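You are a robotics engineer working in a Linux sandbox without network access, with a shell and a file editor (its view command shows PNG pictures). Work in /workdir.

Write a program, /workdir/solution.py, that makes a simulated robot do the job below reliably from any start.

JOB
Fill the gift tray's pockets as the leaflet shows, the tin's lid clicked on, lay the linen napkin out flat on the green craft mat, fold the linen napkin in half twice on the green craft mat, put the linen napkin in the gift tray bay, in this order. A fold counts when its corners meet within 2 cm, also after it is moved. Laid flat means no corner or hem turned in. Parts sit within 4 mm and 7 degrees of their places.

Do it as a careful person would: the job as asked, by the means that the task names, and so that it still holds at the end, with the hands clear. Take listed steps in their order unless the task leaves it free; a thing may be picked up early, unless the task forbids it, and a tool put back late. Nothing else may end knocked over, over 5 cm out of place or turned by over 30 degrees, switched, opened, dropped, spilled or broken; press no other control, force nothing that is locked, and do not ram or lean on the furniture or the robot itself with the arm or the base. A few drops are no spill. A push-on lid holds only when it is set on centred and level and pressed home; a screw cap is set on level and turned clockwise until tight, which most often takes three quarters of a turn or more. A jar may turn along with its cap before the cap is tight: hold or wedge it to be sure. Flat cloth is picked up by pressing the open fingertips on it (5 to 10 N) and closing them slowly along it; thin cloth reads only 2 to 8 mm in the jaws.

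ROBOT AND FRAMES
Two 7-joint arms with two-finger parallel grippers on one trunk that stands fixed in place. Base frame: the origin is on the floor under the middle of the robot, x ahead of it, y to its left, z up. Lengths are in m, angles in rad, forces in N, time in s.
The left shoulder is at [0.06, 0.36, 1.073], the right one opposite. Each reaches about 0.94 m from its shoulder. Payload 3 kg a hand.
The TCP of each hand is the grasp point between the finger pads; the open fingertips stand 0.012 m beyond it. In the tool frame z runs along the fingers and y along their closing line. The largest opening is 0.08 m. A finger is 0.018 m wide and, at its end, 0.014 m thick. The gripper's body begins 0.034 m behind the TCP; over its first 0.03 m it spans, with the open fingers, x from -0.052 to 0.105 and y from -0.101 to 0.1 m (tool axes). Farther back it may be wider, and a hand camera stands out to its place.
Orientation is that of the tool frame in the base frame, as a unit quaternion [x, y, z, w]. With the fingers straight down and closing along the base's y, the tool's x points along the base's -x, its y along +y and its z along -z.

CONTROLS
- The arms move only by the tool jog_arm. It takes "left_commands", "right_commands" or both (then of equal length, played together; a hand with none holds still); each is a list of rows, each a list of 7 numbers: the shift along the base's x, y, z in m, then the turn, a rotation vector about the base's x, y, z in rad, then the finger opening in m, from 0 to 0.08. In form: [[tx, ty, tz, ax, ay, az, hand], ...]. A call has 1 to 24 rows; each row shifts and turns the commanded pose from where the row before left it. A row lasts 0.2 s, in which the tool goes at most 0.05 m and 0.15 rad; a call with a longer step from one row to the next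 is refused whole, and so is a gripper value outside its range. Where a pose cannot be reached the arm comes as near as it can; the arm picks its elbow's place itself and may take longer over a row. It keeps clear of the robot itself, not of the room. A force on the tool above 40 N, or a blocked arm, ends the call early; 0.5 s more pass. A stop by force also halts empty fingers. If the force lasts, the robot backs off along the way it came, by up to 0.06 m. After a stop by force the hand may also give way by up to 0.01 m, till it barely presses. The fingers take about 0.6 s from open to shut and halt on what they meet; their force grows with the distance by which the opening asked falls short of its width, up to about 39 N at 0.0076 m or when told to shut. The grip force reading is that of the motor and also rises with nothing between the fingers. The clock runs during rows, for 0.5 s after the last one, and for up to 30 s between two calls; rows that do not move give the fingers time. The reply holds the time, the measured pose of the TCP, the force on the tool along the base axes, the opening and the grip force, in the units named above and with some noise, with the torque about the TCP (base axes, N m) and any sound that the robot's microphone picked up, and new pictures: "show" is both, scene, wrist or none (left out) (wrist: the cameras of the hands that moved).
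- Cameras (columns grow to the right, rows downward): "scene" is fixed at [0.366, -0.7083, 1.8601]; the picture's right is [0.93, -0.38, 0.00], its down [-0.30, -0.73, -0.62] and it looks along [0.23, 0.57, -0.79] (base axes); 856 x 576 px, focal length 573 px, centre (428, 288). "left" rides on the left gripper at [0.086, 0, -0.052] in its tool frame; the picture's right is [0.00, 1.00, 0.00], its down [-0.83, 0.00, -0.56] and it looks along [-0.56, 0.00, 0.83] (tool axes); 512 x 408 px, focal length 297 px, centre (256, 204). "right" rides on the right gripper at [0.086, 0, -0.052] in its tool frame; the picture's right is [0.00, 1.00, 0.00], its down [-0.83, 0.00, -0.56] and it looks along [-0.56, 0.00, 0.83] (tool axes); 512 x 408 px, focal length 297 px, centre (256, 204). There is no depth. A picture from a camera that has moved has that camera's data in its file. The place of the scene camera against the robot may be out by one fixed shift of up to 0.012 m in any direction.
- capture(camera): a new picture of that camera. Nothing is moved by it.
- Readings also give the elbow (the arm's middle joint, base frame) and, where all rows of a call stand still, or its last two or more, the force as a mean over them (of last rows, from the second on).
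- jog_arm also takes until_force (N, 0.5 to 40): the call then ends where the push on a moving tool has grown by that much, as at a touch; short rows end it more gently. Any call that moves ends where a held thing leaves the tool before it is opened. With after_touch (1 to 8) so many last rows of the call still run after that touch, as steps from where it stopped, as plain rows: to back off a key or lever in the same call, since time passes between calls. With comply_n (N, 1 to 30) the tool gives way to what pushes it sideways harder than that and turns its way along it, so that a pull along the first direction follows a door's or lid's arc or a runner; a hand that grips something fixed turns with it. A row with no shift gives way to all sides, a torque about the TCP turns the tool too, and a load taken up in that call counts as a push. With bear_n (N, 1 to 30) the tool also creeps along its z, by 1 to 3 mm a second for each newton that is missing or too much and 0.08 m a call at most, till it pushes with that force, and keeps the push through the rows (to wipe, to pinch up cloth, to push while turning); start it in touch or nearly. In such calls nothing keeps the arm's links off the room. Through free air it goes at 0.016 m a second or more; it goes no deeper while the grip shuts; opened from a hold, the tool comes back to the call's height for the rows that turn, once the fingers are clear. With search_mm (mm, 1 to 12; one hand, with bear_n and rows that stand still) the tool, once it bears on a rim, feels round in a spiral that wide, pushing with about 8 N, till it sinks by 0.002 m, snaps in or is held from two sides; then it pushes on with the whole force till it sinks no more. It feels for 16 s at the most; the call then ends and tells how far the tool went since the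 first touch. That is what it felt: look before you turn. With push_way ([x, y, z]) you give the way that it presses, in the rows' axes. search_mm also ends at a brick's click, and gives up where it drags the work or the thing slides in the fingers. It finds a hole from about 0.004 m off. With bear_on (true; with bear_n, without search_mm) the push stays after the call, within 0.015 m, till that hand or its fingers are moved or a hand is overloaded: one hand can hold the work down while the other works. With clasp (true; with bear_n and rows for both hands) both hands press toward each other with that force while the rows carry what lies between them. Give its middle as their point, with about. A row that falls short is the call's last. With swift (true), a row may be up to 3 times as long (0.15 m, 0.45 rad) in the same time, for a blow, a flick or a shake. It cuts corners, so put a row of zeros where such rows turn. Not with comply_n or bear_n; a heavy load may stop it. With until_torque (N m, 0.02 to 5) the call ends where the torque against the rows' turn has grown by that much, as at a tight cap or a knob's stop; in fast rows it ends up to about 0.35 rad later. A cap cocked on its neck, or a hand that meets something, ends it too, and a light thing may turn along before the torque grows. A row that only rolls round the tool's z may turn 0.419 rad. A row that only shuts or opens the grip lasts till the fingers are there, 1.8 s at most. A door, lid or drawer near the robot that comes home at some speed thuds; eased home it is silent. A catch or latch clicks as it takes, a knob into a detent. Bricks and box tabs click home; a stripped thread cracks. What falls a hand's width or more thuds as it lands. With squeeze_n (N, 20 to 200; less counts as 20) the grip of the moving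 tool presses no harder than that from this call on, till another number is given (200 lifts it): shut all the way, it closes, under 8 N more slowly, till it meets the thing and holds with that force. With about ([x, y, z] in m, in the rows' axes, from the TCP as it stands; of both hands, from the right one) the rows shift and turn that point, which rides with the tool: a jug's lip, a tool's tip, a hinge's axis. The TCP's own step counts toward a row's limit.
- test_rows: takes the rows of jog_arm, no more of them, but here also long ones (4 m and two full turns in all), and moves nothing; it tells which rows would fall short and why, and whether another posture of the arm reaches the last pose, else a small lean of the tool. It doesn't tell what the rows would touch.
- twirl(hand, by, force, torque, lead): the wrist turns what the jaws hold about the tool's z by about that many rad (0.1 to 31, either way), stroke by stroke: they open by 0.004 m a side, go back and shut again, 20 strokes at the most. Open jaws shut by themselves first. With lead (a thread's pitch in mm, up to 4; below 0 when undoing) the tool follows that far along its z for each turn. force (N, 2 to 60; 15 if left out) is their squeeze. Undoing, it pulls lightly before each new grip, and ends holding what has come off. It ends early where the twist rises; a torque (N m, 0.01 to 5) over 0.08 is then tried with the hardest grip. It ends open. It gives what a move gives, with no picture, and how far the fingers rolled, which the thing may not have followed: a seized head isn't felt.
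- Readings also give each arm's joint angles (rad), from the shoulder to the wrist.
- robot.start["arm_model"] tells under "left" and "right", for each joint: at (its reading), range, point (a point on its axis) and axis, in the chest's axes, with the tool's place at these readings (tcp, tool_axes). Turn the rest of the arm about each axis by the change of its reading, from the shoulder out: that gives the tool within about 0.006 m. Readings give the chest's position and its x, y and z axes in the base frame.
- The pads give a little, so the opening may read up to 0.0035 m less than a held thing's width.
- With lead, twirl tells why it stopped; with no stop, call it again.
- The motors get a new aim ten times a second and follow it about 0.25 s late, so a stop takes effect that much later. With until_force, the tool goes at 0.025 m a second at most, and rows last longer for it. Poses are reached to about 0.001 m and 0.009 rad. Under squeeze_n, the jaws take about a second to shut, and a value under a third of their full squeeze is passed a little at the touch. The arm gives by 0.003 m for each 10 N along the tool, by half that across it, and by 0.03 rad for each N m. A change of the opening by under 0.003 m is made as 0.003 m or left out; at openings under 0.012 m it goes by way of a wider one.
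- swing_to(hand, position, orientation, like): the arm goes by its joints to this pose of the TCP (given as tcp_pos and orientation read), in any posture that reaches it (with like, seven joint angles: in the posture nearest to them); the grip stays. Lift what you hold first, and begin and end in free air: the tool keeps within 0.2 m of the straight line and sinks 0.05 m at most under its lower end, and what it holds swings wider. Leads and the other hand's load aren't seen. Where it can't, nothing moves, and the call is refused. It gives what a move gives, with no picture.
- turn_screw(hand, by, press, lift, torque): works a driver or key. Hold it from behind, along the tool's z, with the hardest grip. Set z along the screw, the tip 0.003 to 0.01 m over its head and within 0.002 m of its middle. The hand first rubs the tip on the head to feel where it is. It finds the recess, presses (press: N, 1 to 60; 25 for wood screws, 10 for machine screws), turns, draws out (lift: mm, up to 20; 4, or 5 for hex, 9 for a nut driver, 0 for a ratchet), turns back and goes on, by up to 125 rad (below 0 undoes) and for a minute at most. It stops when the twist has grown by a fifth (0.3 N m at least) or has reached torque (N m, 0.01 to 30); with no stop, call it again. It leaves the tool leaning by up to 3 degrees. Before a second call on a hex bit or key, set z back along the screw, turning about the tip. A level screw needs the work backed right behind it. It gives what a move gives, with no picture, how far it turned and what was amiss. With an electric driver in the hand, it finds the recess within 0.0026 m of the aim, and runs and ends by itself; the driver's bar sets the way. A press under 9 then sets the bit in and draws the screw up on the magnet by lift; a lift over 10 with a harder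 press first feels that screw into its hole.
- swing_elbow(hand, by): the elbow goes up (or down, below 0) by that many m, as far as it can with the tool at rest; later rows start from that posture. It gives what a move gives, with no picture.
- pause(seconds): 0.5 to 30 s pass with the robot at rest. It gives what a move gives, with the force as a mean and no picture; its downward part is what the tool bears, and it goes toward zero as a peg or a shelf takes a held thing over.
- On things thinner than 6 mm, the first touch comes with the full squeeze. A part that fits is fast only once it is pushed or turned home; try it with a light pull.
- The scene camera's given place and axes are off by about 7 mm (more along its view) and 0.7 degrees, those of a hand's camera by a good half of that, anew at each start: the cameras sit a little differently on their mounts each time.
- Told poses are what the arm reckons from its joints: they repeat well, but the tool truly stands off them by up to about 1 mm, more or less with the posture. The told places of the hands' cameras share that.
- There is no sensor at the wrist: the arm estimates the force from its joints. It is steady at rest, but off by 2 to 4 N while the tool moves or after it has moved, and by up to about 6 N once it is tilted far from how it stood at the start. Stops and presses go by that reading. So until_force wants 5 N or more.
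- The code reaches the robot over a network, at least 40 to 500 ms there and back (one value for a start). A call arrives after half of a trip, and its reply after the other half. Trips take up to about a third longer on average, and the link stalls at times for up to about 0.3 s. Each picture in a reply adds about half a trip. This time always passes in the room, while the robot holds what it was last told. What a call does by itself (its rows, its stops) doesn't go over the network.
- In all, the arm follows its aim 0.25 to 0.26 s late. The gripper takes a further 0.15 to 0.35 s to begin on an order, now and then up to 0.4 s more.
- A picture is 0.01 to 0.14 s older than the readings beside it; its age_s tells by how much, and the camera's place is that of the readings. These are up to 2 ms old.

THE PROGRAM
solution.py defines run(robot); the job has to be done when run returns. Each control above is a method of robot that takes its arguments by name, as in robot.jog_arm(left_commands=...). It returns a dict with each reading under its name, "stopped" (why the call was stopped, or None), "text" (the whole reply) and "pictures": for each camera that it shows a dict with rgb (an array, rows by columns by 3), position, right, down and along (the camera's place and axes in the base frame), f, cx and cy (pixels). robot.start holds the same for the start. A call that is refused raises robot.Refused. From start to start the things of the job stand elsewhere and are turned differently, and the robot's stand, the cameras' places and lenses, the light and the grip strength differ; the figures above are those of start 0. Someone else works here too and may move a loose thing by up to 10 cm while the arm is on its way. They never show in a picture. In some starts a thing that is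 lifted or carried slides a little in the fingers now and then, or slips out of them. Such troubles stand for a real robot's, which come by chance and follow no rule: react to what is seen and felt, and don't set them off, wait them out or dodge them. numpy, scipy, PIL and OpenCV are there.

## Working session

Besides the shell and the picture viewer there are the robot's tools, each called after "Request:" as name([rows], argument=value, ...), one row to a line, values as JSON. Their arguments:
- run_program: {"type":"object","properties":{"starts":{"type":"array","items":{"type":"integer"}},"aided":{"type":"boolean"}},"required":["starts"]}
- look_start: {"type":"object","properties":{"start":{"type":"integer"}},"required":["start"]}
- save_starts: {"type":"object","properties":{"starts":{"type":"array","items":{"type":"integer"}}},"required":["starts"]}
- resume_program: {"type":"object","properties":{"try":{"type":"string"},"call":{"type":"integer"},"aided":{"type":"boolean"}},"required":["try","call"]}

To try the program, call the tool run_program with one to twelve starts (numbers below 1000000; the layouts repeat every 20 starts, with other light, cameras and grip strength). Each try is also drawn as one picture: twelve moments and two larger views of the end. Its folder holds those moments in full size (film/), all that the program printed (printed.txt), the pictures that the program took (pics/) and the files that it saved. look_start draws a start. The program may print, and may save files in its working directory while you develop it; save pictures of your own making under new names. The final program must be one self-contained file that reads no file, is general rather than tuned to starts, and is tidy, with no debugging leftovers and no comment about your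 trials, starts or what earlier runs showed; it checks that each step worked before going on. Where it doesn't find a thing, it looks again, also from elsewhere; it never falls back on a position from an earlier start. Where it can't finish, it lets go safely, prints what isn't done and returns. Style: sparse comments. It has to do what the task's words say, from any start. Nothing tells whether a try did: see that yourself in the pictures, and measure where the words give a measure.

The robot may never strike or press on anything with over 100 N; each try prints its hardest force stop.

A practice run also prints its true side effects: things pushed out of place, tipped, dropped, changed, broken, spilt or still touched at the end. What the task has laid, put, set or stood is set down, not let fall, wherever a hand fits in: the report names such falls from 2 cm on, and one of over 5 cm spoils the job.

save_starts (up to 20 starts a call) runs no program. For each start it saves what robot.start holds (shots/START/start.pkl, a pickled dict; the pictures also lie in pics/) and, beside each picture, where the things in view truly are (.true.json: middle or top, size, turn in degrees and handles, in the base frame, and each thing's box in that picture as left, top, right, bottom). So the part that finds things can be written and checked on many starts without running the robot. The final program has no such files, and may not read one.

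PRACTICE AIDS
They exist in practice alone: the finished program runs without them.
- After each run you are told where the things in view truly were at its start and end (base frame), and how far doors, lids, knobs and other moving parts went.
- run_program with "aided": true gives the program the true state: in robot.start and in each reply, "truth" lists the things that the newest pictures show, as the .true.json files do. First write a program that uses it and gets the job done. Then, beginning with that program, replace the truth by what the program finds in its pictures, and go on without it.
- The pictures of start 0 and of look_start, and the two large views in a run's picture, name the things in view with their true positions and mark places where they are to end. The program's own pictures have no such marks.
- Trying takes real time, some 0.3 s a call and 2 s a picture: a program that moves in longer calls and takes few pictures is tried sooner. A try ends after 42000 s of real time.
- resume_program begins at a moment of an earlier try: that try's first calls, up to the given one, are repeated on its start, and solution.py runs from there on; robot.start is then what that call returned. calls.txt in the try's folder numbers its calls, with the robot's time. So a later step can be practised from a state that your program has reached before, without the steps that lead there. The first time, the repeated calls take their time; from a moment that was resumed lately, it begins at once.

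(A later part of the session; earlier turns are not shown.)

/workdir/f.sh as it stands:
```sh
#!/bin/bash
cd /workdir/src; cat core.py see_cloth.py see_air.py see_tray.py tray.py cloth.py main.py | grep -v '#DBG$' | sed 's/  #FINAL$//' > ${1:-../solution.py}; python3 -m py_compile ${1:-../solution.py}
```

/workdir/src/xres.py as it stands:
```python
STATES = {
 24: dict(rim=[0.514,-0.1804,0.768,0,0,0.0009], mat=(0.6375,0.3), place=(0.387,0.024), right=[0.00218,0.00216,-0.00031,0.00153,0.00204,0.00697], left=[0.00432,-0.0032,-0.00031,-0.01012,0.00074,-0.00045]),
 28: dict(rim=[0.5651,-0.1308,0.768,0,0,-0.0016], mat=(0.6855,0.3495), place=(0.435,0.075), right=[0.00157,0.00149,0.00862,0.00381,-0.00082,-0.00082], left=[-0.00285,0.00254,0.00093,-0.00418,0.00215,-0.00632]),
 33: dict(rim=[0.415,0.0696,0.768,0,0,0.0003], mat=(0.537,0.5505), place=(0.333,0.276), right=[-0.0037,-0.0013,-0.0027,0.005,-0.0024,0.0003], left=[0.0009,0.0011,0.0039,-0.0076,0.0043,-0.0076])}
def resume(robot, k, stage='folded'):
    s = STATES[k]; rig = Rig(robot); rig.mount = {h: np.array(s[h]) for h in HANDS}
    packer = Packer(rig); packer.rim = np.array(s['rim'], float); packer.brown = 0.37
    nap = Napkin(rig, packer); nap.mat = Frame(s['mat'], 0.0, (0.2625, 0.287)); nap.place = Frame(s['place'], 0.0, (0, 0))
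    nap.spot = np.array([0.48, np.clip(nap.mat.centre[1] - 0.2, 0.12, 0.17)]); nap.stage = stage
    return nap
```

```bash
cd /workdir; ./f.sh /tmp/final.py; awk '/^# -+ .*(tray|parts)/{f=1} /^# -+ handling the napkin/{f=0} f' /tmp/final.py | sed -n 200,570p
```

```text
            return pose[:6]
    return None


# ---------------------------------------------------------------- filling the tray

CRUISE = 0.815
SEATS = {TIN: (None, RIM, FLOOR), CUP: (None, RIM, FLOOR), MATCHBOX: (None, RIM, FLOOR), VIAL: (None, RIM, FLOOR),
         LID: (TIN, FLOOR + 0.04, FLOOR + 0.031), CANDLE: (CUP, FLOOR + 0.034, FLOOR + 0.005)}
BESIDE = 0.0025 * np.array([[(0, 0), (1, 0), (-1, 0), (0, 1), (0, -1)], [(0, 0), (2, 0), (-2, 0), (1, 1), (1, -1)], [(-1, 1), (-1, -1), (0, 2), (0, -2), (3, 0)]])


def clearance(points, pos, rot, opening):
    """How far the tops of standing things are from the gripper's fingers and body."""
    x, y, z = rot.inv().apply(points - pos).T
    y = np.abs(y)
    boxes = [(np.abs(x) - 0.011, y - opening / 2 - 0.014 - 0.3 * np.clip(0.005 - z, 0, 0.04), z - TIPS),
             (np.abs(x) - 0.036, y - 0.101, z + 0.034), (np.abs(x - 0.0265) - 0.0785, y - 0.05, z + 0.034)]
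    return min((norm(np.maximum(b, 0), axis=0) + np.minimum(np.max(b, axis=0), 0)).min() for b in map(np.array, boxes))


class Packer:
    """The right hand's work on the tray."""

    def __init__(self, rig):
        self.rig, self.rim, self.wood, self.brown = rig, None, None, None
        self.loose, self.seated, self.clutter, self.source = {}, {}, np.zeros((0, 3)), None
        self.clicked = False

    @property
    def tray(self):
        return Frame(self.rim[:2], self.rim[5], TRAY)

    # ------------------------------------------------------------ looking

    def view_at(self, hand, pos, yaw, lean=None):
        rig = self.rig
        while lean is not None and not 0.24 < stretch(hand, pos, upright(yaw, lean)) < 0.68:
            pos = pos + at(heading(radial(hand, pos)), 0) * (0.01 if stretch(hand, pos, upright(yaw, lean)) < 0.4 else -0.01)
        rig.travel(*rig.route(hand, pos, yaw, lean))
        rig.untwist(hand)
        return rig.look(hand)

    def view_down(self, hand, xy, height):
        lean = np.radians(-25)
        return self.view_at(hand, viewpoint(at(xy, BENCH + height), 0.0, lean), 0.0, lean)

    def find_tray(self):
        before = [] if self.rim is None else [(self.rim[:2], 0.45)]
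        for xy, height in before + [((0.48, -0.18), 0.54), ((0.5, 0.05), 0.54), ((0.5, -0.42), 0.54), ((0.6, -0.1), 0.45)]:
            view = self.view_down("right", xy, height)
            rim = locate_tray(view, self.rim)
            if rim is not None:
                self.rim = rim
                return view
        raise Trouble("the tray was not found")

    def calibrate(self, hand, views, slack):
        """Finds how the camera really sits on the hand, from views of the tray from several sides."""
        x, share = fit(POCKETS, views, self.rim, slack, (12, 8, 5, 3, 2, 2), np.zeros(6))
        if share < 0.7:
            raise Trouble(f"the {hand} camera's views of the tray do not agree")
        self.rig.mount[hand] = x[6:]
        self.brown = np.median(Chart(self.tray.world(BAY), 0.07, 0.004).draw(views[-1], redness(views[-1].rgb), FLOOR))
        return x[:6]

    def prepare(self):
        """Finds the tray and the parts, and calibrates both hand cameras on the tray."""
        rig = self.rig
        rig.travel(*rig.route("left", [0.45, 0.5, 1.05], 0.0))
        views = [self.find_tray()]
        for x, turn in ((0.08, 1.4), (0.03, 0.0), (0.0, -1.1)):
            xy = self.tray.world([x, ROW])
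            views.append(self.view_at("right", at(xy, 0.9), radial("right", xy) + turn))
        overviews = self.overviews()
        self.rim = self.calibrate("right", views + overviews, LEVEL)
        self.take_stock(overviews)
        rig.travel(*rig.route("right", at(self.tray.world([0.03, -0.4]), 0.95), 0.0))
        xy = self.tray.world([0.05, 0.03])
        self.calibrate("left", [self.view_at("left", at(xy, 0.92), radial("left", xy) + turn) for turn in (0.8, -0.9)]
                       + [self.view_down("left", self.tray.world([0, 0.1]), 0.42)], np.zeros(6))
        rig.travel(*rig.route("left", at(self.tray.world([0.1, 0.55]), 1.1), 0.0))

    def overviews(self):
        return [self.view_down("right", self.tray.world(xy), 0.36) for xy in ([0.09, -0.17], [0.0, -0.3])]

    def spot_parts(self, views):
        zone = Frame(self.tray.world([0.04, -0.22]), self.tray.yaw, (0.24, 0.28))
        for part in (LID, TIN, CANDLE, MATCHBOX, CUP, VIAL):
            if part not in self.loose | self.seated:
                pose = part.locate(views, self.wood, zone, self.others(part).values())
                if pose is not None and norm(pose[:2] - self.tray.world(part.pocket)) > 0.015:
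                    self.loose[part] = pose

    def take_stock(self, views):
        """Notes where the loose parts stand and what else could be in the hand's way."""
        tray, view = self.tray, views[0]
        chart = Chart(tray.world([0.03, -0.26]), 0.09, 0.004)
        self.wood = np.median(tints(chart.draw(view, view.light, BENCH)).reshape(-1, 3), 0)
        self.loose = {}
        self.spot_parts(views)
        for xy in ([0.0, -0.48], [0.16, -0.36], [-0.04, -0.16], [0.18, -0.08]):
            if len(self.loose | self.seated) < len(PARTS):
                self.spot_parts([self.view_down("right", tray.world(xy), 0.32)])
        chart, points = Chart(tray.world([0.08, -0.25]), 0.36, 0.01), []
        for view in views:
            tint = tints(chart.draw(view, view.light, BENCH + 0.03)) - self.wood
            red_or_blue = (tint[..., 0] > 0.36) | ((tint[..., 0] < -0.3) & (tint[..., 1] < -0.38))
            xy = chart.xy[ndimage.binary_opening(red_or_blue & (chart.draw(view, view.clear, BENCH + 0.03) > 0.99))]
            points += [at(p, BENCH + 0.06) for p in xy if not tray.holds(p) and all(norm(p - o[:2]) > 0.05 for o in self.loose.values())]
        strip = np.array([[at(tray.world([x, y]), BENCH) for y in np.arange(-0.3, -0.09, 0.01)] for x in np.arange(0.15, 0.36, 0.005)])
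        bench = views[0].sample(wooden(views[0], self.wood), views[0].project(strip)).mean(1)
        edge = strip[np.flatnonzero(np.r_[1, bench] > 0.4).max().clip(0, len(strip) - 1), 0]
        points += [edge + at(np.array([0.5 * z, y]) @ tray.axes, z) for y in np.arange(-0.12, 0.32, 0.02) for z in np.arange(0.02, 0.2, 0.02)]
        self.clutter = np.array(points)

    def others(self, part):
        return {p: pose for p, pose in (self.loose | self.seated).items() if p is not part}

    def check_tray(self, view):
        """Follows the light tray where it has been nudged."""
        contours = [c for c, part in zip(POCKETS, (None, MATCHBOX, VIAL, TIN, CUP)) if part not in self.seated]
        rim, share = fit(contours, [view], self.rim, [0.002, 0.002, 0, 0, 0, 0.01], (6, 4, 2))
        if share < 0.18:
            raise Trouble("the tray has moved")
        if share > 0.45:
            self.rim = rim[:6]

    def refind_tray(self):
        """Follows the tray, and what sits in it, if it has been moved."""
        rim, before = self.rim, self.tray
        self.find_tray()
        if norm(self.rim[:2] - rim[:2]) < 0.003 and abs(wrap(self.rim[5] - rim[5])) < 0.025:
            self.rim = rim
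        for pose in self.seated.values():
            pose[:2] = self.tray.world(before.local(pose))

    # ------------------------------------------------------------ moves

    def move(self, *stations, **options):
        stopped = self.rig.travel(*stations, **options)
        if stopped:
            raise Trouble(f"a move ended early: {stopped}")

    def strain(self, pos, yaw, lean, opening, obstacles):
        """How unsuitable a pose of the hand is."""
        rot = upright(yaw, lean)
        reach = [stretch("right", at(pos, z), rot) for z in (pos[2], 0.86)]
        if wrist_room("right", pos, yaw) < 0.25 or min(reach) < 0.188 or max(reach) > 0.692:
            return 1e4
        return ((max(0.018 - clearance(obstacles, pos, rot, opening), 0) / 0.005) ** 2 + (max(0.25 - min(reach), 0) / 0.03) ** 2
                + ((yaw - radial("right", pos)) / 1.6) ** 2 + (lean / 0.25) ** 2)

    def plan(self, part, pose, goal):
        """The hand's height over the part's foot, its lean, its yaws at both places and the width that it grips."""
        obstacles = np.vstack([self.clutter] + [placed(o, p.outline(p.height)) for p, o in self.others(part).items()])
        rim = [at(self.tray.world(TRAY * s), RIM) for t in np.linspace(-1, 1, 25) for s in ((t, -1), (1, t), (-1, t))]
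        yaws = np.radians(np.arange(-180, 271, 15 if part.round else 90))
        options = []
        for lean in np.radians([0, -10, 10, -20, 20, -28]):
            above = part.clear + TIPS * np.cos(lean) + 0.009 * abs(np.sin(lean))
            for side in (0,) if part.round else (0, 1):
                width, chosen = 2 * part.half[1 - side], []
                for place, gap, near in ((pose, 0.02, np.vstack([obstacles, rim])), (goal, 0.008, obstacles)):
                    turns = yaws if part.round else yaws[side::2] + wrap(place[5], np.pi)
                    chosen.append(min((self.strain(place[:3] + UP * above, yaw, lean, width + gap, near), yaw) for yaw in turns))
                options.append((chosen[0][0] + chosen[1][0] + side, above, lean, chosen[0][1], chosen[1][1], width))
        if min(options)[0] >= 1e4:
            raise Trouble(f"the {part.name} is out of reach")
        return min(options)[1:]

    def carry(self, pos, yaw, lean, grip=None):
        """Goes over the standing things, swinging wide of the shoulder."""
        rig = self.rig
        start, yaw0 = rig.pos("right"), rig.yaw("right")
        tilt = (upright(yaw0, lean).inv() * rig.rot("right")).as_rotvec()
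        stations = []
        for t in np.arange(1, 7) / 6:
            place, turn = start + t * (pos - start), yaw0 + t * (yaw - yaw0)
            rot = upright(turn, lean) * Rot.from_rotvec(tilt * (1 - t))
            while t < 1 and stretch("right", place, rot) < 0.22:
                place = place + at(heading(radial("right", place)), 0) * 0.01
            stations.append({"right": (place, rot, grip)})
        self.move(*stations, pace=0.035)

    def in_hand(self, part, view, near):
        """The part's pose in the hand's own axes, as the view shows it, or None."""
        pos, rot = self.rig.pos("right"), self.rig.rot("right")
        pose, share = part.fit([view], pose_of(pos + rot.apply(near[0]), rot * near[1]), LOOSE, (16, 10, 5, 3, 3), held=True)
        return self.to_hand(pose) if share > 0.35 else None

    def to_hand(self, pose):
        back = self.rig.rot("right").inv()
        return back.apply(pose[:3] - self.rig.pos("right")), back * attitude(pose)

    def goal(self, part):
        base, _, floor = SEATS[part]
        xy = self.tray.world(part.pocket) if base is None else self.seated[base][:2]
        return np.r_[xy, floor, 0, 0, self.rim[5] + SQUARE]

    def take(self, part):
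        rig, known = self.rig, self.loose[part]
        above, lean, yaw, yaw_there, width = self.plan(part, known, self.goal(part))
        self.carry(at(known, max(CRUISE + 0.03, BENCH + above + 0.07)), yaw, lean, min(width + 0.022, OPEN))
        pose, share = part.fit([rig.look("right")], known, LEVEL, (14, 8, 4, 2))
        if share < 0.6:
            raise Trouble(f"the {part.name} has moved")
        rot = upright(yaw + pose[5] - known[5], lean)
        self.move({"right": (at(pose, BENCH + part.height + 0.025), rot)})
        self.move({"right": (at(pose, BENCH + above),)}, until_force=12)
        between = self.in_hand(part, rig.look("right"), self.to_hand(pose))
        if between is None or abs(between[0][1]) > 0.005:
            raise Trouble(f"the {part.name} has moved")
        self.move({"right": (None, None, 0.0)}, squeeze_n=part.squeeze)
        self.source = rig.pos("right"), rig.yaw("right"), lean
        if abs(rig.width("right") - width) > 0.005:
            raise Trouble(f"the {part.name} was not gripped")
        foot, turn = self.to_hand(pose)
        held = foot * [1, 0, 1], turn
        shown = self.in_hand(part, rig.look("right"), held) or held
        self.move({"right": (at(pose, CRUISE + above),)}, pace=0.025)
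        self.carry(at(self.goal(part), CRUISE + above), yaw_there, lean)
        return held, shown

    def slid(self, part, view, held, shown):
        """The hold as it is now: the one that was taken, changed by what the view clearly shows to have changed."""
        if self.rig.width("right") < 2 * part.half.min() - 0.005:
            raise Trouble(f"the {part.name} has slipped out")
        now, middle = self.in_hand(part, view, shown) or shown, UP * part.height / 2
        shift, turn = now[0] + now[1].apply(middle) - shown[0] - shown[1].apply(middle), now[1] * shown[1].inv()
        down, line_of_sight = self.rig.rot("right").inv().apply(-UP), held[0] - CAMERA_AT
        sunk = min(shift @ down, np.linalg.solve(np.c_[down, line_of_sight][::2], shift[::2])[0])
        turned = turn * held[1] if turn.magnitude() > 0.09 else held[1]
        return held[0] + held[1].apply(middle) + down * sunk * (sunk > 0.003) - turned.apply(middle), turned

    def aim(self, part, held, z):
        """The hand's pose that has the held part upright over its place, with its foot at z."""
        rot, goal = self.rig.rot("right"), self.goal(part)
        pose = pose_of(np.zeros(3), rot * held[1])
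        rot = Rot.from_rotvec([0, 0, 0 if part.round else wrap(goal[5] - pose[5], np.pi)]) * Rot.from_rotvec(at(-pose[3:5], 0)) * rot
        return at(goal, z) - rot.apply(held[0]), rot

    def sink(self, part, taken, shown):
        """Lowers the part into its place; where it lands on the edge, it tries beside that, then looks again from above."""
        rig, (_, mouth, floor) = self.rig, SEATS[part]
        above = rig.aim["right"]
        for asides in BESIDE:
            view = rig.look("right")
            self.check_tray(view)
            held = self.slid(part, view, taken, shown)
            pos, rot = self.aim(part, held, mouth + 0.005)
            self.move({"right": (at(pos, above[0][2]), rot)})
            for aside in asides:
                start = pos + upright(rig.yaw("right")).apply(at(aside, 0))
                self.move({"right": (start,)}, pace=0.02)
                rig.travel({"right": (start - UP * (mouth - floor + 0.011),)}, pace=0.003, until_force=12)
                foot = rig.pos("right") + rig.rot("right").apply(held[0])
                if foot[2] < floor + 0.008 or rig.width("right") < 0.005:
                    return
                self.move({"right": (at(rig.pos("right"), start[2]),)}, pace=0.01)
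            self.move({"right": above}, pace=0.025)
        raise Trouble(f"the {part.name} does not go into its place")

    def let_go(self):
        rig = self.rig
        rig.go("right", grip=max(rig.width("right") + 0.012, 0.03))
        rig.travel({"right": (at(rig.pos("right"), max(rig.pos("right")[2], 0.88)),)}, pace=0.025)
        self.source = None

    def sits(self, part, least):
        """Whether the camera, from above the part's place, shows it there."""
        view, slack = self.rig.look("right"), [0.003, 0.003, 0, 0, 0, 0.1]
        for later, (base, _, _) in SEATS.items():
            if base in self.seated and later not in (part, *self.seated):
                pose, share = base.fit([view], self.seated[base], slack, (5, 3, 2))
                if share > 0.7:
                    self.seated[base] = pose
        pose, share = part.fit([view], self.goal(part), slack)
        if share > least and norm(pose[:2] - self.goal(part)[:2]) < 0.007:
            self.seated[part] = pose
            self.loose.pop(part, None)
        return part in self.seated

    def put(self, part, taken, shown):
        rig = self.rig
        self.sink(part, taken, shown)
        if part is LID:
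            rig.travel({"right": (rig.pos("right") - UP * 0.02,)}, pace=0.002, until_force=25)
        self.let_go()
        if not self.sits(part, 0.25):
            raise Trouble(f"the {part.name} is not in its place")

    def click_lid(self):
        """Presses the lid with the shut fingertips till it is heard or felt to be home."""
        rig, pose = self.rig, self.seated[TIN]
        for force, aside in ((32, 0), (39, 0), (36, 0.014), (36, -0.014)):
            xy = pose[:2] + aside * heading(rig.yaw("right"))
            rig.travel({"right": (at(xy, 0.83), upright(rig.yaw("right")), 0.0)}, {"right": (at(xy, 0.817),)})
            rig.travel({"right": (at(xy, 0.785),)}, pace=0.002, until_force=force)
            height = rig.pos("right")[2] - TIPS - SEATS[LID][2] - LID.height
            rig.travel({"right": (at(xy, 0.86),)})
            self.clicked = "snap" in rig.heard or (force > 32 and not aside and abs(height) < 0.001)
            if self.clicked:
                return
        raise Trouble("the lid does not click on")

    def set_back(self):
        """Returns what the fingers still hold to where it was taken."""
        rig = self.rig
        if self.source is not None and rig.width("right") > 0.005:
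            pos, yaw, lean = self.source
            if norm(rig.pos("right") - pos) > 0.004:
                rig.go("right", at(rig.pos("right"), pos[2] - BENCH + CRUISE))
                self.carry(pos + UP * (CRUISE - BENCH), yaw, lean)
                rig.go("right", pos + UP * 0.02)
                rig.travel({"right": (pos - UP * 0.002,)}, pace=0.005, until_force=9)
        self.let_go()
        rig.go("right", grip=OPEN)

    def recover(self, part):
        """Frees the hand and looks afresh. A part that is nowhere on the bench may have dropped into its place."""
        self.set_back()
        self.refind_tray()
        self.take_stock(self.overviews())
        if part not in self.loose:
            xy = self.goal(part)[:2]
            self.rig.travel(*self.rig.route("right", at(xy, 0.9), radial("right", xy) + 0.6, grip=OPEN))
            self.sits(part, 0.4)

    def fill(self):
        for part in PARTS:
            for _ in range(4):
                if part in self.seated:
                    break
                try:
                    if part not in self.loose:
                        raise Trouble(f"the {part.name} was not found")
                    self.put(part, *self.take(part))
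                except SETBACKS as trouble:
                    print(f"Trying again: {trouble}")
                    self.recover(part)
            if part not in self.seated:
                raise Trouble(f"the {part.name} could not be put in its place")
            if part is LID and not self.clicked:
                self.click_lid()
```

```bash
cd /workdir; ls; cat f.sh; cat b.sh; wc -l src/*.py
```

```text
__pycache__
an1.py
an10.py
an11.py
an12.py
an13.py
an14.py
an15.py
an16.py
an17.py
an18.py
an19.py
an2.py
an20.py
an21.py
an22.py
an23.py
an24.py
an25.py
an26.py
an27.py
an28.py
an29.py
an3.py
an30.py
an31.py
an32.py
an33.py
an34.py
an4.py
an5.py
an6.py
an7.py
an8.py
an9.py
b.sh
f.sh
kin.py
lg.sh
mock.py
mockdir
mont.py
pics
runs
shots
solution.py
src
start0
t.sh
t_col.py
t_col2.py
t_cone.py
t_dbg.py
t_dim.py
t_dim2.py
t_flap.py
t_geo.py
t_kin.py
t_m.py
t_out.py
t_p.py
t_see.py
t_tip.py
tools.py
v
z.py
z2.py
z3.py
z4.py
#!/bin/bash
cd /workdir/src; cat core.py see_cloth.py see_air.py see_tray.py tray.py cloth.py main.py | grep -v '#DBG$' | sed 's/  #FINAL$//' > ${1:-../solution.py}; python3 -m py_compile ${1:-../solution.py}
#!/bin/bash
cd /workdir/src; cat core.py see_cloth.py see_air.py see_tray.py tray.py cloth.py main.py dbg.py xlib4.py xres.py $1.py | grep -v '#FINAL$' > ../solution.py; python3 -m py_compile ../solution.py
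   668 src/cloth.py
   291 src/cloth_old.py
   644 src/cloth_v10.py
   647 src/cloth_v11.py
   646 src/cloth_v12.py
   383 src/cloth_v2.py
   436 src/cloth_v3.py
   471 src/cloth_v4.py
   478 src/cloth_v5.py
   515 src/cloth_v6.py
   532 src/cloth_v7.py
   615 src/cloth_v8.py
   626 src/cloth_v9.py
   289 src/core.py
    49 src/dbg.py
    37 src/main.py
   112 src/see_air.py
   123 src/see_cloth.py
   147 src/see_cloth_v4.py
   116 src/see_cloth_v7.py
   203 src/see_tray.py
   198 src/see_tray_v1.py
   363 src/tray.py
   321 src/tray_v1.py
   362 src/tray_v2.py
    46 src/x0.py
    23 src/x1.py
    64 src/x10.py
    25 src/x11.py
    23 src/x12.py
    51 src/x13.py
    13 src/x14.py
    21 src/x15.py
    16 src/x16.py
    70 src/x17.py
    30 src/x18.py
    12 src/x19.py
    49 src/x2.py
     4 src/x20.py
    77 src/x21.py
     6 src/x22.py
     6 src/x23.py
    30 src/x24.py
     4 src/x25.py
     4 src/x26.py
    28 src/x27.py
     4 src/x28.py
     4 src/x29.py
   105 src/x3.py
     2 src/x30.py
     7 src/x31.py
    34 src/x4.py
    25 src/x5.py
     7 src/x6.py
    57 src/x7.py
    44 src/x8.py
    37 src/x9.py
    52 src/xc.py
   135 src/xf2.py
    61 src/xlib.py
    92 src/xlib2.py
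    66 src/xlib3.py
    60 src/xlib4.py
    10 src/xres.py
     3 src/xt.py
 10679 total
```

```bash
cd /workdir; ./f.sh; wc -l solution.py; grep -nE 'V\[|log\(|tag\(|dbg|time\.|open\(|truth|import ' solution.py; python3 -m pyflakes solution.py 2>&1 | head; cat src/main.py; cat src/core.py
```

```text
1714 solution.py
2:import contextlib
3:import itertools
5:import cv2
6:import numpy as np
7:from scipy import ndimage
8:from scipy.optimize import least_squares
9:from scipy.spatial.transform import Rotation as Rot
102:        self.light = np.log(cv2.GaussianBlur(self.rgb.astype(np.float32), (0, 0), 0.7) + 4)
296:    light = np.log(cv2.GaussianBlur(rgb.astype(np.float32), (0, 0), 0.8) + 4)
python3.13: No module named pyflakes


# ---------------------------------------------------------------- the job

def persist(step, times=3):
    for left in reversed(range(times)):
        try:
            return step()
        except SETBACKS as trouble:
            if not left:
                raise
            print(f"Trying again: {trouble}")


def run(robot):
    rig = Rig(robot)
    packer = Packer(rig)
    napkin = Napkin(rig, packer)
    try:
        tag("prep")  #DBG
        persist(packer.prepare)
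        if V["fill"]:  #DBG
         persist(packer.fill, 2)  #DBG
        persist(packer.fill, 2)  #FINAL
        tag("mat"); print("filled", end=" ")  #DBG
        napkin.work()
        print("Done: the tray is filled and the folded napkin lies in its bay.")  #FINAL
    except SETBACKS as trouble:
        log(traceback.format_exc())  #DBG
        undone = [f"seating the {part.name}" for part in PARTS if part not in packer.seated]
        undone += ["clicking the lid on"] * (not packer.clicked) + ["laying out, folding and stowing the napkin"]
        print(f"Stopped: {trouble}. Not done: {', '.join(undone)}.")
        with contextlib.suppress(Trouble):
            if napkin.place is None:
                packer.set_back()
            else:
                napkin.abandon()
"""Packs the gift tray, then lays out, folds and stows the napkin."""
import contextlib
import itertools

import cv2
import numpy as np
from scipy import ndimage
from scipy.optimize import least_squares
from scipy.spatial.transform import Rotation as Rot

HANDS = ("left", "right")
BENCH = 0.74
TIPS = 0.012
OPEN = 0.08
SQUARE = np.pi / 2
DOWN = Rot.from_quat([0, 1, 0, 0])
UP = np.array([0.0, 0.0, 1.0])
CAMERA_AT = np.array([0.086, 0.0, -0.052])
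SHOULDER = {"left": np.array([0.06, 0.36, 1.073]), "right": np.array([0.06, -0.36, 1.073])}
norm = np.linalg.norm


class Trouble(Exception):
    """A step did not work."""


SETBACKS = Trouble, ValueError, cv2.error


# ---------------------------------------------------------------- geometry

def unit(v):
    v = np.asarray(v, float)
    return v / max(norm(v), 1e-12)


def heading(angle):
    return np.array([np.cos(angle), np.sin(angle)])


def bearing(v):
    return float(np.arctan2(v[1], v[0]))


def across(v):
    return np.array([-v[1], v[0]])


def wrap(angle, period=2 * np.pi):
    return (angle + period / 2) % period - period / 2


def at(xy, z):
    return np.array([xy[0], xy[1], z], float)


def upright(yaw=0.0, lean=0.0):
    """Fingers down, the camera behind the heading yaw, fingertips swung ahead by lean."""
    return Rot.from_euler("z", yaw) * Rot.from_euler("y", -lean) * DOWN


def radial(hand, xy):
    return bearing(np.asarray(xy)[:2] - SHOULDER[hand][:2])


def stretch(hand, pos, rot):
    """Distance from the shoulder to the wrist."""
    z = rot.apply(UP)
    v = np.asarray(pos) - 0.207 * z - SHOULDER[hand]
    axial = v @ z
    return float(np.hypot(axial, norm(v - axial * z) - 0.088))


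def wrist_room(hand, xy, yaw):
    """Angle left to the nearer stop of the last joint; yaw is not wrapped."""
    turn = (yaw - radial(hand, xy)) * (1 if hand == "left" else -1)
    return min(2.07 - turn, turn + 3.64)


def reaching(hand, pos, wanted):
    """The orientation nearest to the wanted one that the arm reaches comfortably."""
    side = at(across(heading(radial(hand, pos))), 0.0)
    tried = []
    for lean in sorted(np.radians(np.arange(-30, 76, 2)), key=abs):
        tried.append(Rot.from_rotvec(-lean * side) * wanted)
        if 0.27 <= stretch(hand, pos, tried[-1]) <= 0.69:
            return tried[-1]
    return min(tried, key=lambda rot: abs(stretch(hand, pos, rot) - 0.5))


def easy_yaw(hand, xy, yaw, period=np.pi, turn=0.0):
    """The equivalent yaw that suits the wrist best, also after a further turn."""
    return min((yaw + k * period for k in range(-4, 5)), key=lambda y: abs(y + turn / 2 - radial(hand, xy))
               + 30 * max(0.0, 0.3 - min(wrist_room(hand, xy, y), wrist_room(hand, xy, y + turn))))


class View:
    """A picture with the pose of its camera."""

    def __init__(self, picture, mount=None, opening=OPEN):
        self.rgb = np.asarray(picture["rgb"])
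        self.light = np.log(cv2.GaussianBlur(self.rgb.astype(np.float32), (0, 0), 0.7) + 4)
        self.told = np.array(picture["position"], float), Rot.from_matrix(
            np.array([picture["right"], picture["down"], picture["along"]], float).T).as_matrix()
        self.f, self.centre = picture["f"], np.array([picture["cx"], picture["cy"]]) - 0.5
        self.size = self.rgb.shape[1::-1]
        self.opening, self.clear = opening, self.unhidden(opening)
        self.correct(np.zeros(6) if mount is None else mount)

    def unhidden(self, opening):
        """One where neither the hand's own fingers nor the picture's border are near."""
        mask = np.zeros(self.size[::-1], np.uint8)
        mask[3:-3, 3:-3] = 1
        axes = np.array([[0, 1, 0], [-0.829, 0, -0.559], [-0.559, 0, 0.829]])
        for side in (-1, 1):
            box = np.array([[x, side * (opening / 2 + y), z] for x in (-0.013, 0.013) for y, z in
                            ((-0.002, 0.014), (0.018, 0.014), (-0.002, -0.034), (0.036, -0.034))])
            q = (box - CAMERA_AT) @ axes.T
            cv2.fillConvexPoly(mask, cv2.convexHull(np.int32(q[:, :2] / q[:, 2:] * self.f + self.centre)), 0)
        return np.float32(mask)

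    def correct(self, mount):
        pos, axes = self.told
        self.pos = pos + axes @ mount[:3]
        self.axes = axes @ Rot.from_rotvec(mount[3:]).as_matrix()

    def project(self, points):
        q = (np.asarray(points, float) - self.pos) @ self.axes
        return q[..., :2] / np.maximum(q[..., 2:], 1e-4) * self.f + self.centre

    def ray(self, pixels):
        q = (np.asarray(pixels, float) - self.centre) / self.f
        return np.concatenate([q, np.ones_like(q[..., :1])], -1) @ self.axes.T

    def on_plane(self, pixels, z):
        d = self.ray(pixels)
        return self.pos + d * (z - self.pos[2]) / np.minimum(d[..., 2:], -1e-6)

    def sample(self, image, pixels):
        p = np.asarray(pixels, np.float32)
        grid = p.reshape(-1, p.shape[-2], 2)
        out = cv2.remap(image, grid[..., 0], grid[..., 1], cv2.INTER_LINEAR, borderValue=0)
        return out.reshape(p.shape[:-1] + image.shape[2:])


class Chart:
    """A level raster over the bench: columns run along x, rows along y."""

    def __init__(self, middle, half, step):
        self.step = step
        self.origin = np.asarray(middle, float)[:2] - half
        n = np.round(2 * np.broadcast_to(half, 2) / step).astype(int) + 1
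        self.xy = self.origin + step * np.stack(np.meshgrid(np.arange(n[0]), np.arange(n[1])), -1)

    def draw(self, view, image, z):
        points = np.concatenate([self.xy, np.full(self.xy.shape[:2] + (1,), z)], -1)
        return view.sample(image, view.project(points))

    def world(self, cells):
        return self.origin + self.step * np.asarray(cells, float)

    def cell(self, xy):
        return (np.asarray(xy, float) - self.origin) / self.step


# ---------------------------------------------------------------- the robot

class Rig:
    """Both arms, moved through absolute poses."""

    def __init__(self, robot):
        self.robot = robot
        self.state = dict(robot.start)
        self.grip = {h: OPEN for h in HANDS}
        self.mount = {h: np.zeros(6) for h in HANDS}
        self.heard = ""
        dbg_init(self)  #DBG
        self.aim = {h: (self.pos(h), self.rot(h)) for h in HANDS}

    def call(self, control, **arguments):
        try:
            reply = getattr(self.robot, control)(**arguments)
        except self.robot.Refused as refusal:
            raise Trouble(f"{control} was refused: {refusal}") from refusal
        self.state.update(reply)
        self.heard += "".join(line for line in reply["text"].lower().splitlines() if "sound" in line or "heard" in line)
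        dbg_call(self, control, arguments, reply)  #DBG
        return reply

    def pos(self, hand):
        return np.array(self.state[hand + "_tcp_pos"], float)

    def rot(self, hand):
        return Rot.from_quat(self.state[hand + "_orientation"])

    def force(self, hand):
        return np.array(self.state[hand + "_contact_force"], float)

    def width(self, hand):
        return float(self.state[hand + "_grip_width"])

    def grip_force(self, hand):
        return float(self.state[hand + "_finger_force"])

    def joints(self, hand):
        return np.array(self.state[hand + "_joint angles"], float)

    def yaw(self, hand):
        """The hand's yaw, unwrapped the way its last joint stands."""
        y = self.rot(hand).apply([0, 1, 0])
        rough = radial(hand, self.pos(hand)) + self.joints(hand)[6] * (1 if hand == "left" else -1)
        return rough + wrap(bearing(y) - np.pi / 2 - rough)

    def look(self, hand):
        return View(self.call("capture", camera=hand)["pictures"][hand], self.mount[hand], self.width(hand))

    def play(self, rows, **options):
        """Sends rows in as many calls as needed; returns why they stopped, or None."""
        for first in range(0, len(next(iter(rows.values()))), 24):
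            batch = {h: np.array(r[first:first + 24], float) for h, r in rows.items()}
            stopped = self.call("jog_arm", **{h + "_commands": r.tolist() for h, r in batch.items()}, **options)["stopped"]
            for h, r in batch.items():
                pos, rot = self.aim[h]
                for row in r:
                    pos, rot = pos + row[:3], Rot.from_rotvec(row[3:6]) * rot
                self.aim[h], self.grip[h] = (pos, rot), float(r[-1, 6])
                if not stopped and (norm(pos - self.pos(h)) > 0.014 or (rot * self.rot(h).inv()).magnitude() > 0.12):
                    stopped = "fell short"
                    log("FELL SHORT", h, pos)  #DBG
            if stopped:
                self.aim.update({h: (self.pos(h), self.rot(h)) for h in rows})
                return stopped
        return None

    def settle(self, *hands):
        """At rest in free air, the measured pose is the commanded one."""
        self.aim.update({h: (self.pos(h), self.rot(h)) for h in hands})

    def travel(self, *stations, pace=0.048, **options):
        """Each station maps hands to (position, orientation, opening); None keeps a value."""
        hands = [h for h in HANDS if any(h in s for s in stations)]
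        now = dict(self.aim)
        rows = {h: [] for h in hands}
        for station in stations:
            steps = {}
            for h in hands:
                pos, rot, grip = (*station.get(h, ()), None, None, None)[:3]
                pos = now[h][0] if pos is None else np.asarray(pos, float)
                rot = now[h][1] if rot is None else rot
                if grip is not None:
                    self.grip[h] = float(np.clip(grip, 0.0, OPEN))
                steps[h] = np.r_[pos - now[h][0], (rot * now[h][1].inv()).as_rotvec()]
                now[h] = pos, rot
            need = max(max(norm(s[:3]) / station.get("pace", pace), norm(s[3:]) / 0.145) for s in steps.values())
            n = max(int(np.ceil(need)), station.get("rows", 1))
            for h in hands:
                rows[h] += [np.r_[steps[h] / n, self.grip[h]]] * n
        return self.play(rows, **options)

    def route(self, hand, pos, yaw, lean=None, grip=None):
        """Stations of a straight move in which the wrist turns the way its joint allows."""
        start, pos, yaw0 = self.pos(hand), np.asarray(pos, float), self.yaw(hand)
        goal = reaching(hand, pos, upright(yaw)) if lean is None else upright(yaw, lean)
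        tilt0 = (upright(yaw0).inv() * self.rot(hand)).as_rotvec()
        tilt1 = (upright(yaw).inv() * goal).as_rotvec()
        n = int(np.ceil(abs(yaw - yaw0) / 1.4)) or 1
        return [{hand: (start + t * (pos - start),
                        upright(yaw0 + t * (yaw - yaw0)) * Rot.from_rotvec(tilt0 + t * (tilt1 - tilt0)), grip)}
                for t in np.arange(1, n + 1) / n]

    def untwist(self, hand):
        """High above the bench, brings the arm back to its plain posture if it has left it."""
        q = self.joints(hand)
        if self.pos(hand)[2] > 1.0 and max(abs(q[2]), abs(q[4]) / 1.5) > 0.7:
            try:
                self.call("swing_to", hand=hand, position=self.aim[hand][0].tolist(), orientation=self.aim[hand][1].as_quat().tolist(),
                          like=[radial(hand, self.pos(hand)) * (-1 if hand == "left" else 1), 0.0, 0.0, q[3], 0.0, q[5], q[6]])
            except Trouble:
                log("REFUSED swing")  #DBG
                return
            self.settle(hand)

    def go(self, hand, pos=None, rot=None, grip=None, **options):
        return self.travel({hand: (pos, rot, grip)}, **options)


def viewpoint(camera, yaw, lean):
    """Where the TCP is when the hand's camera is at this place."""
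    return np.asarray(camera, float) - upright(yaw, lean).apply(CAMERA_AT)
```

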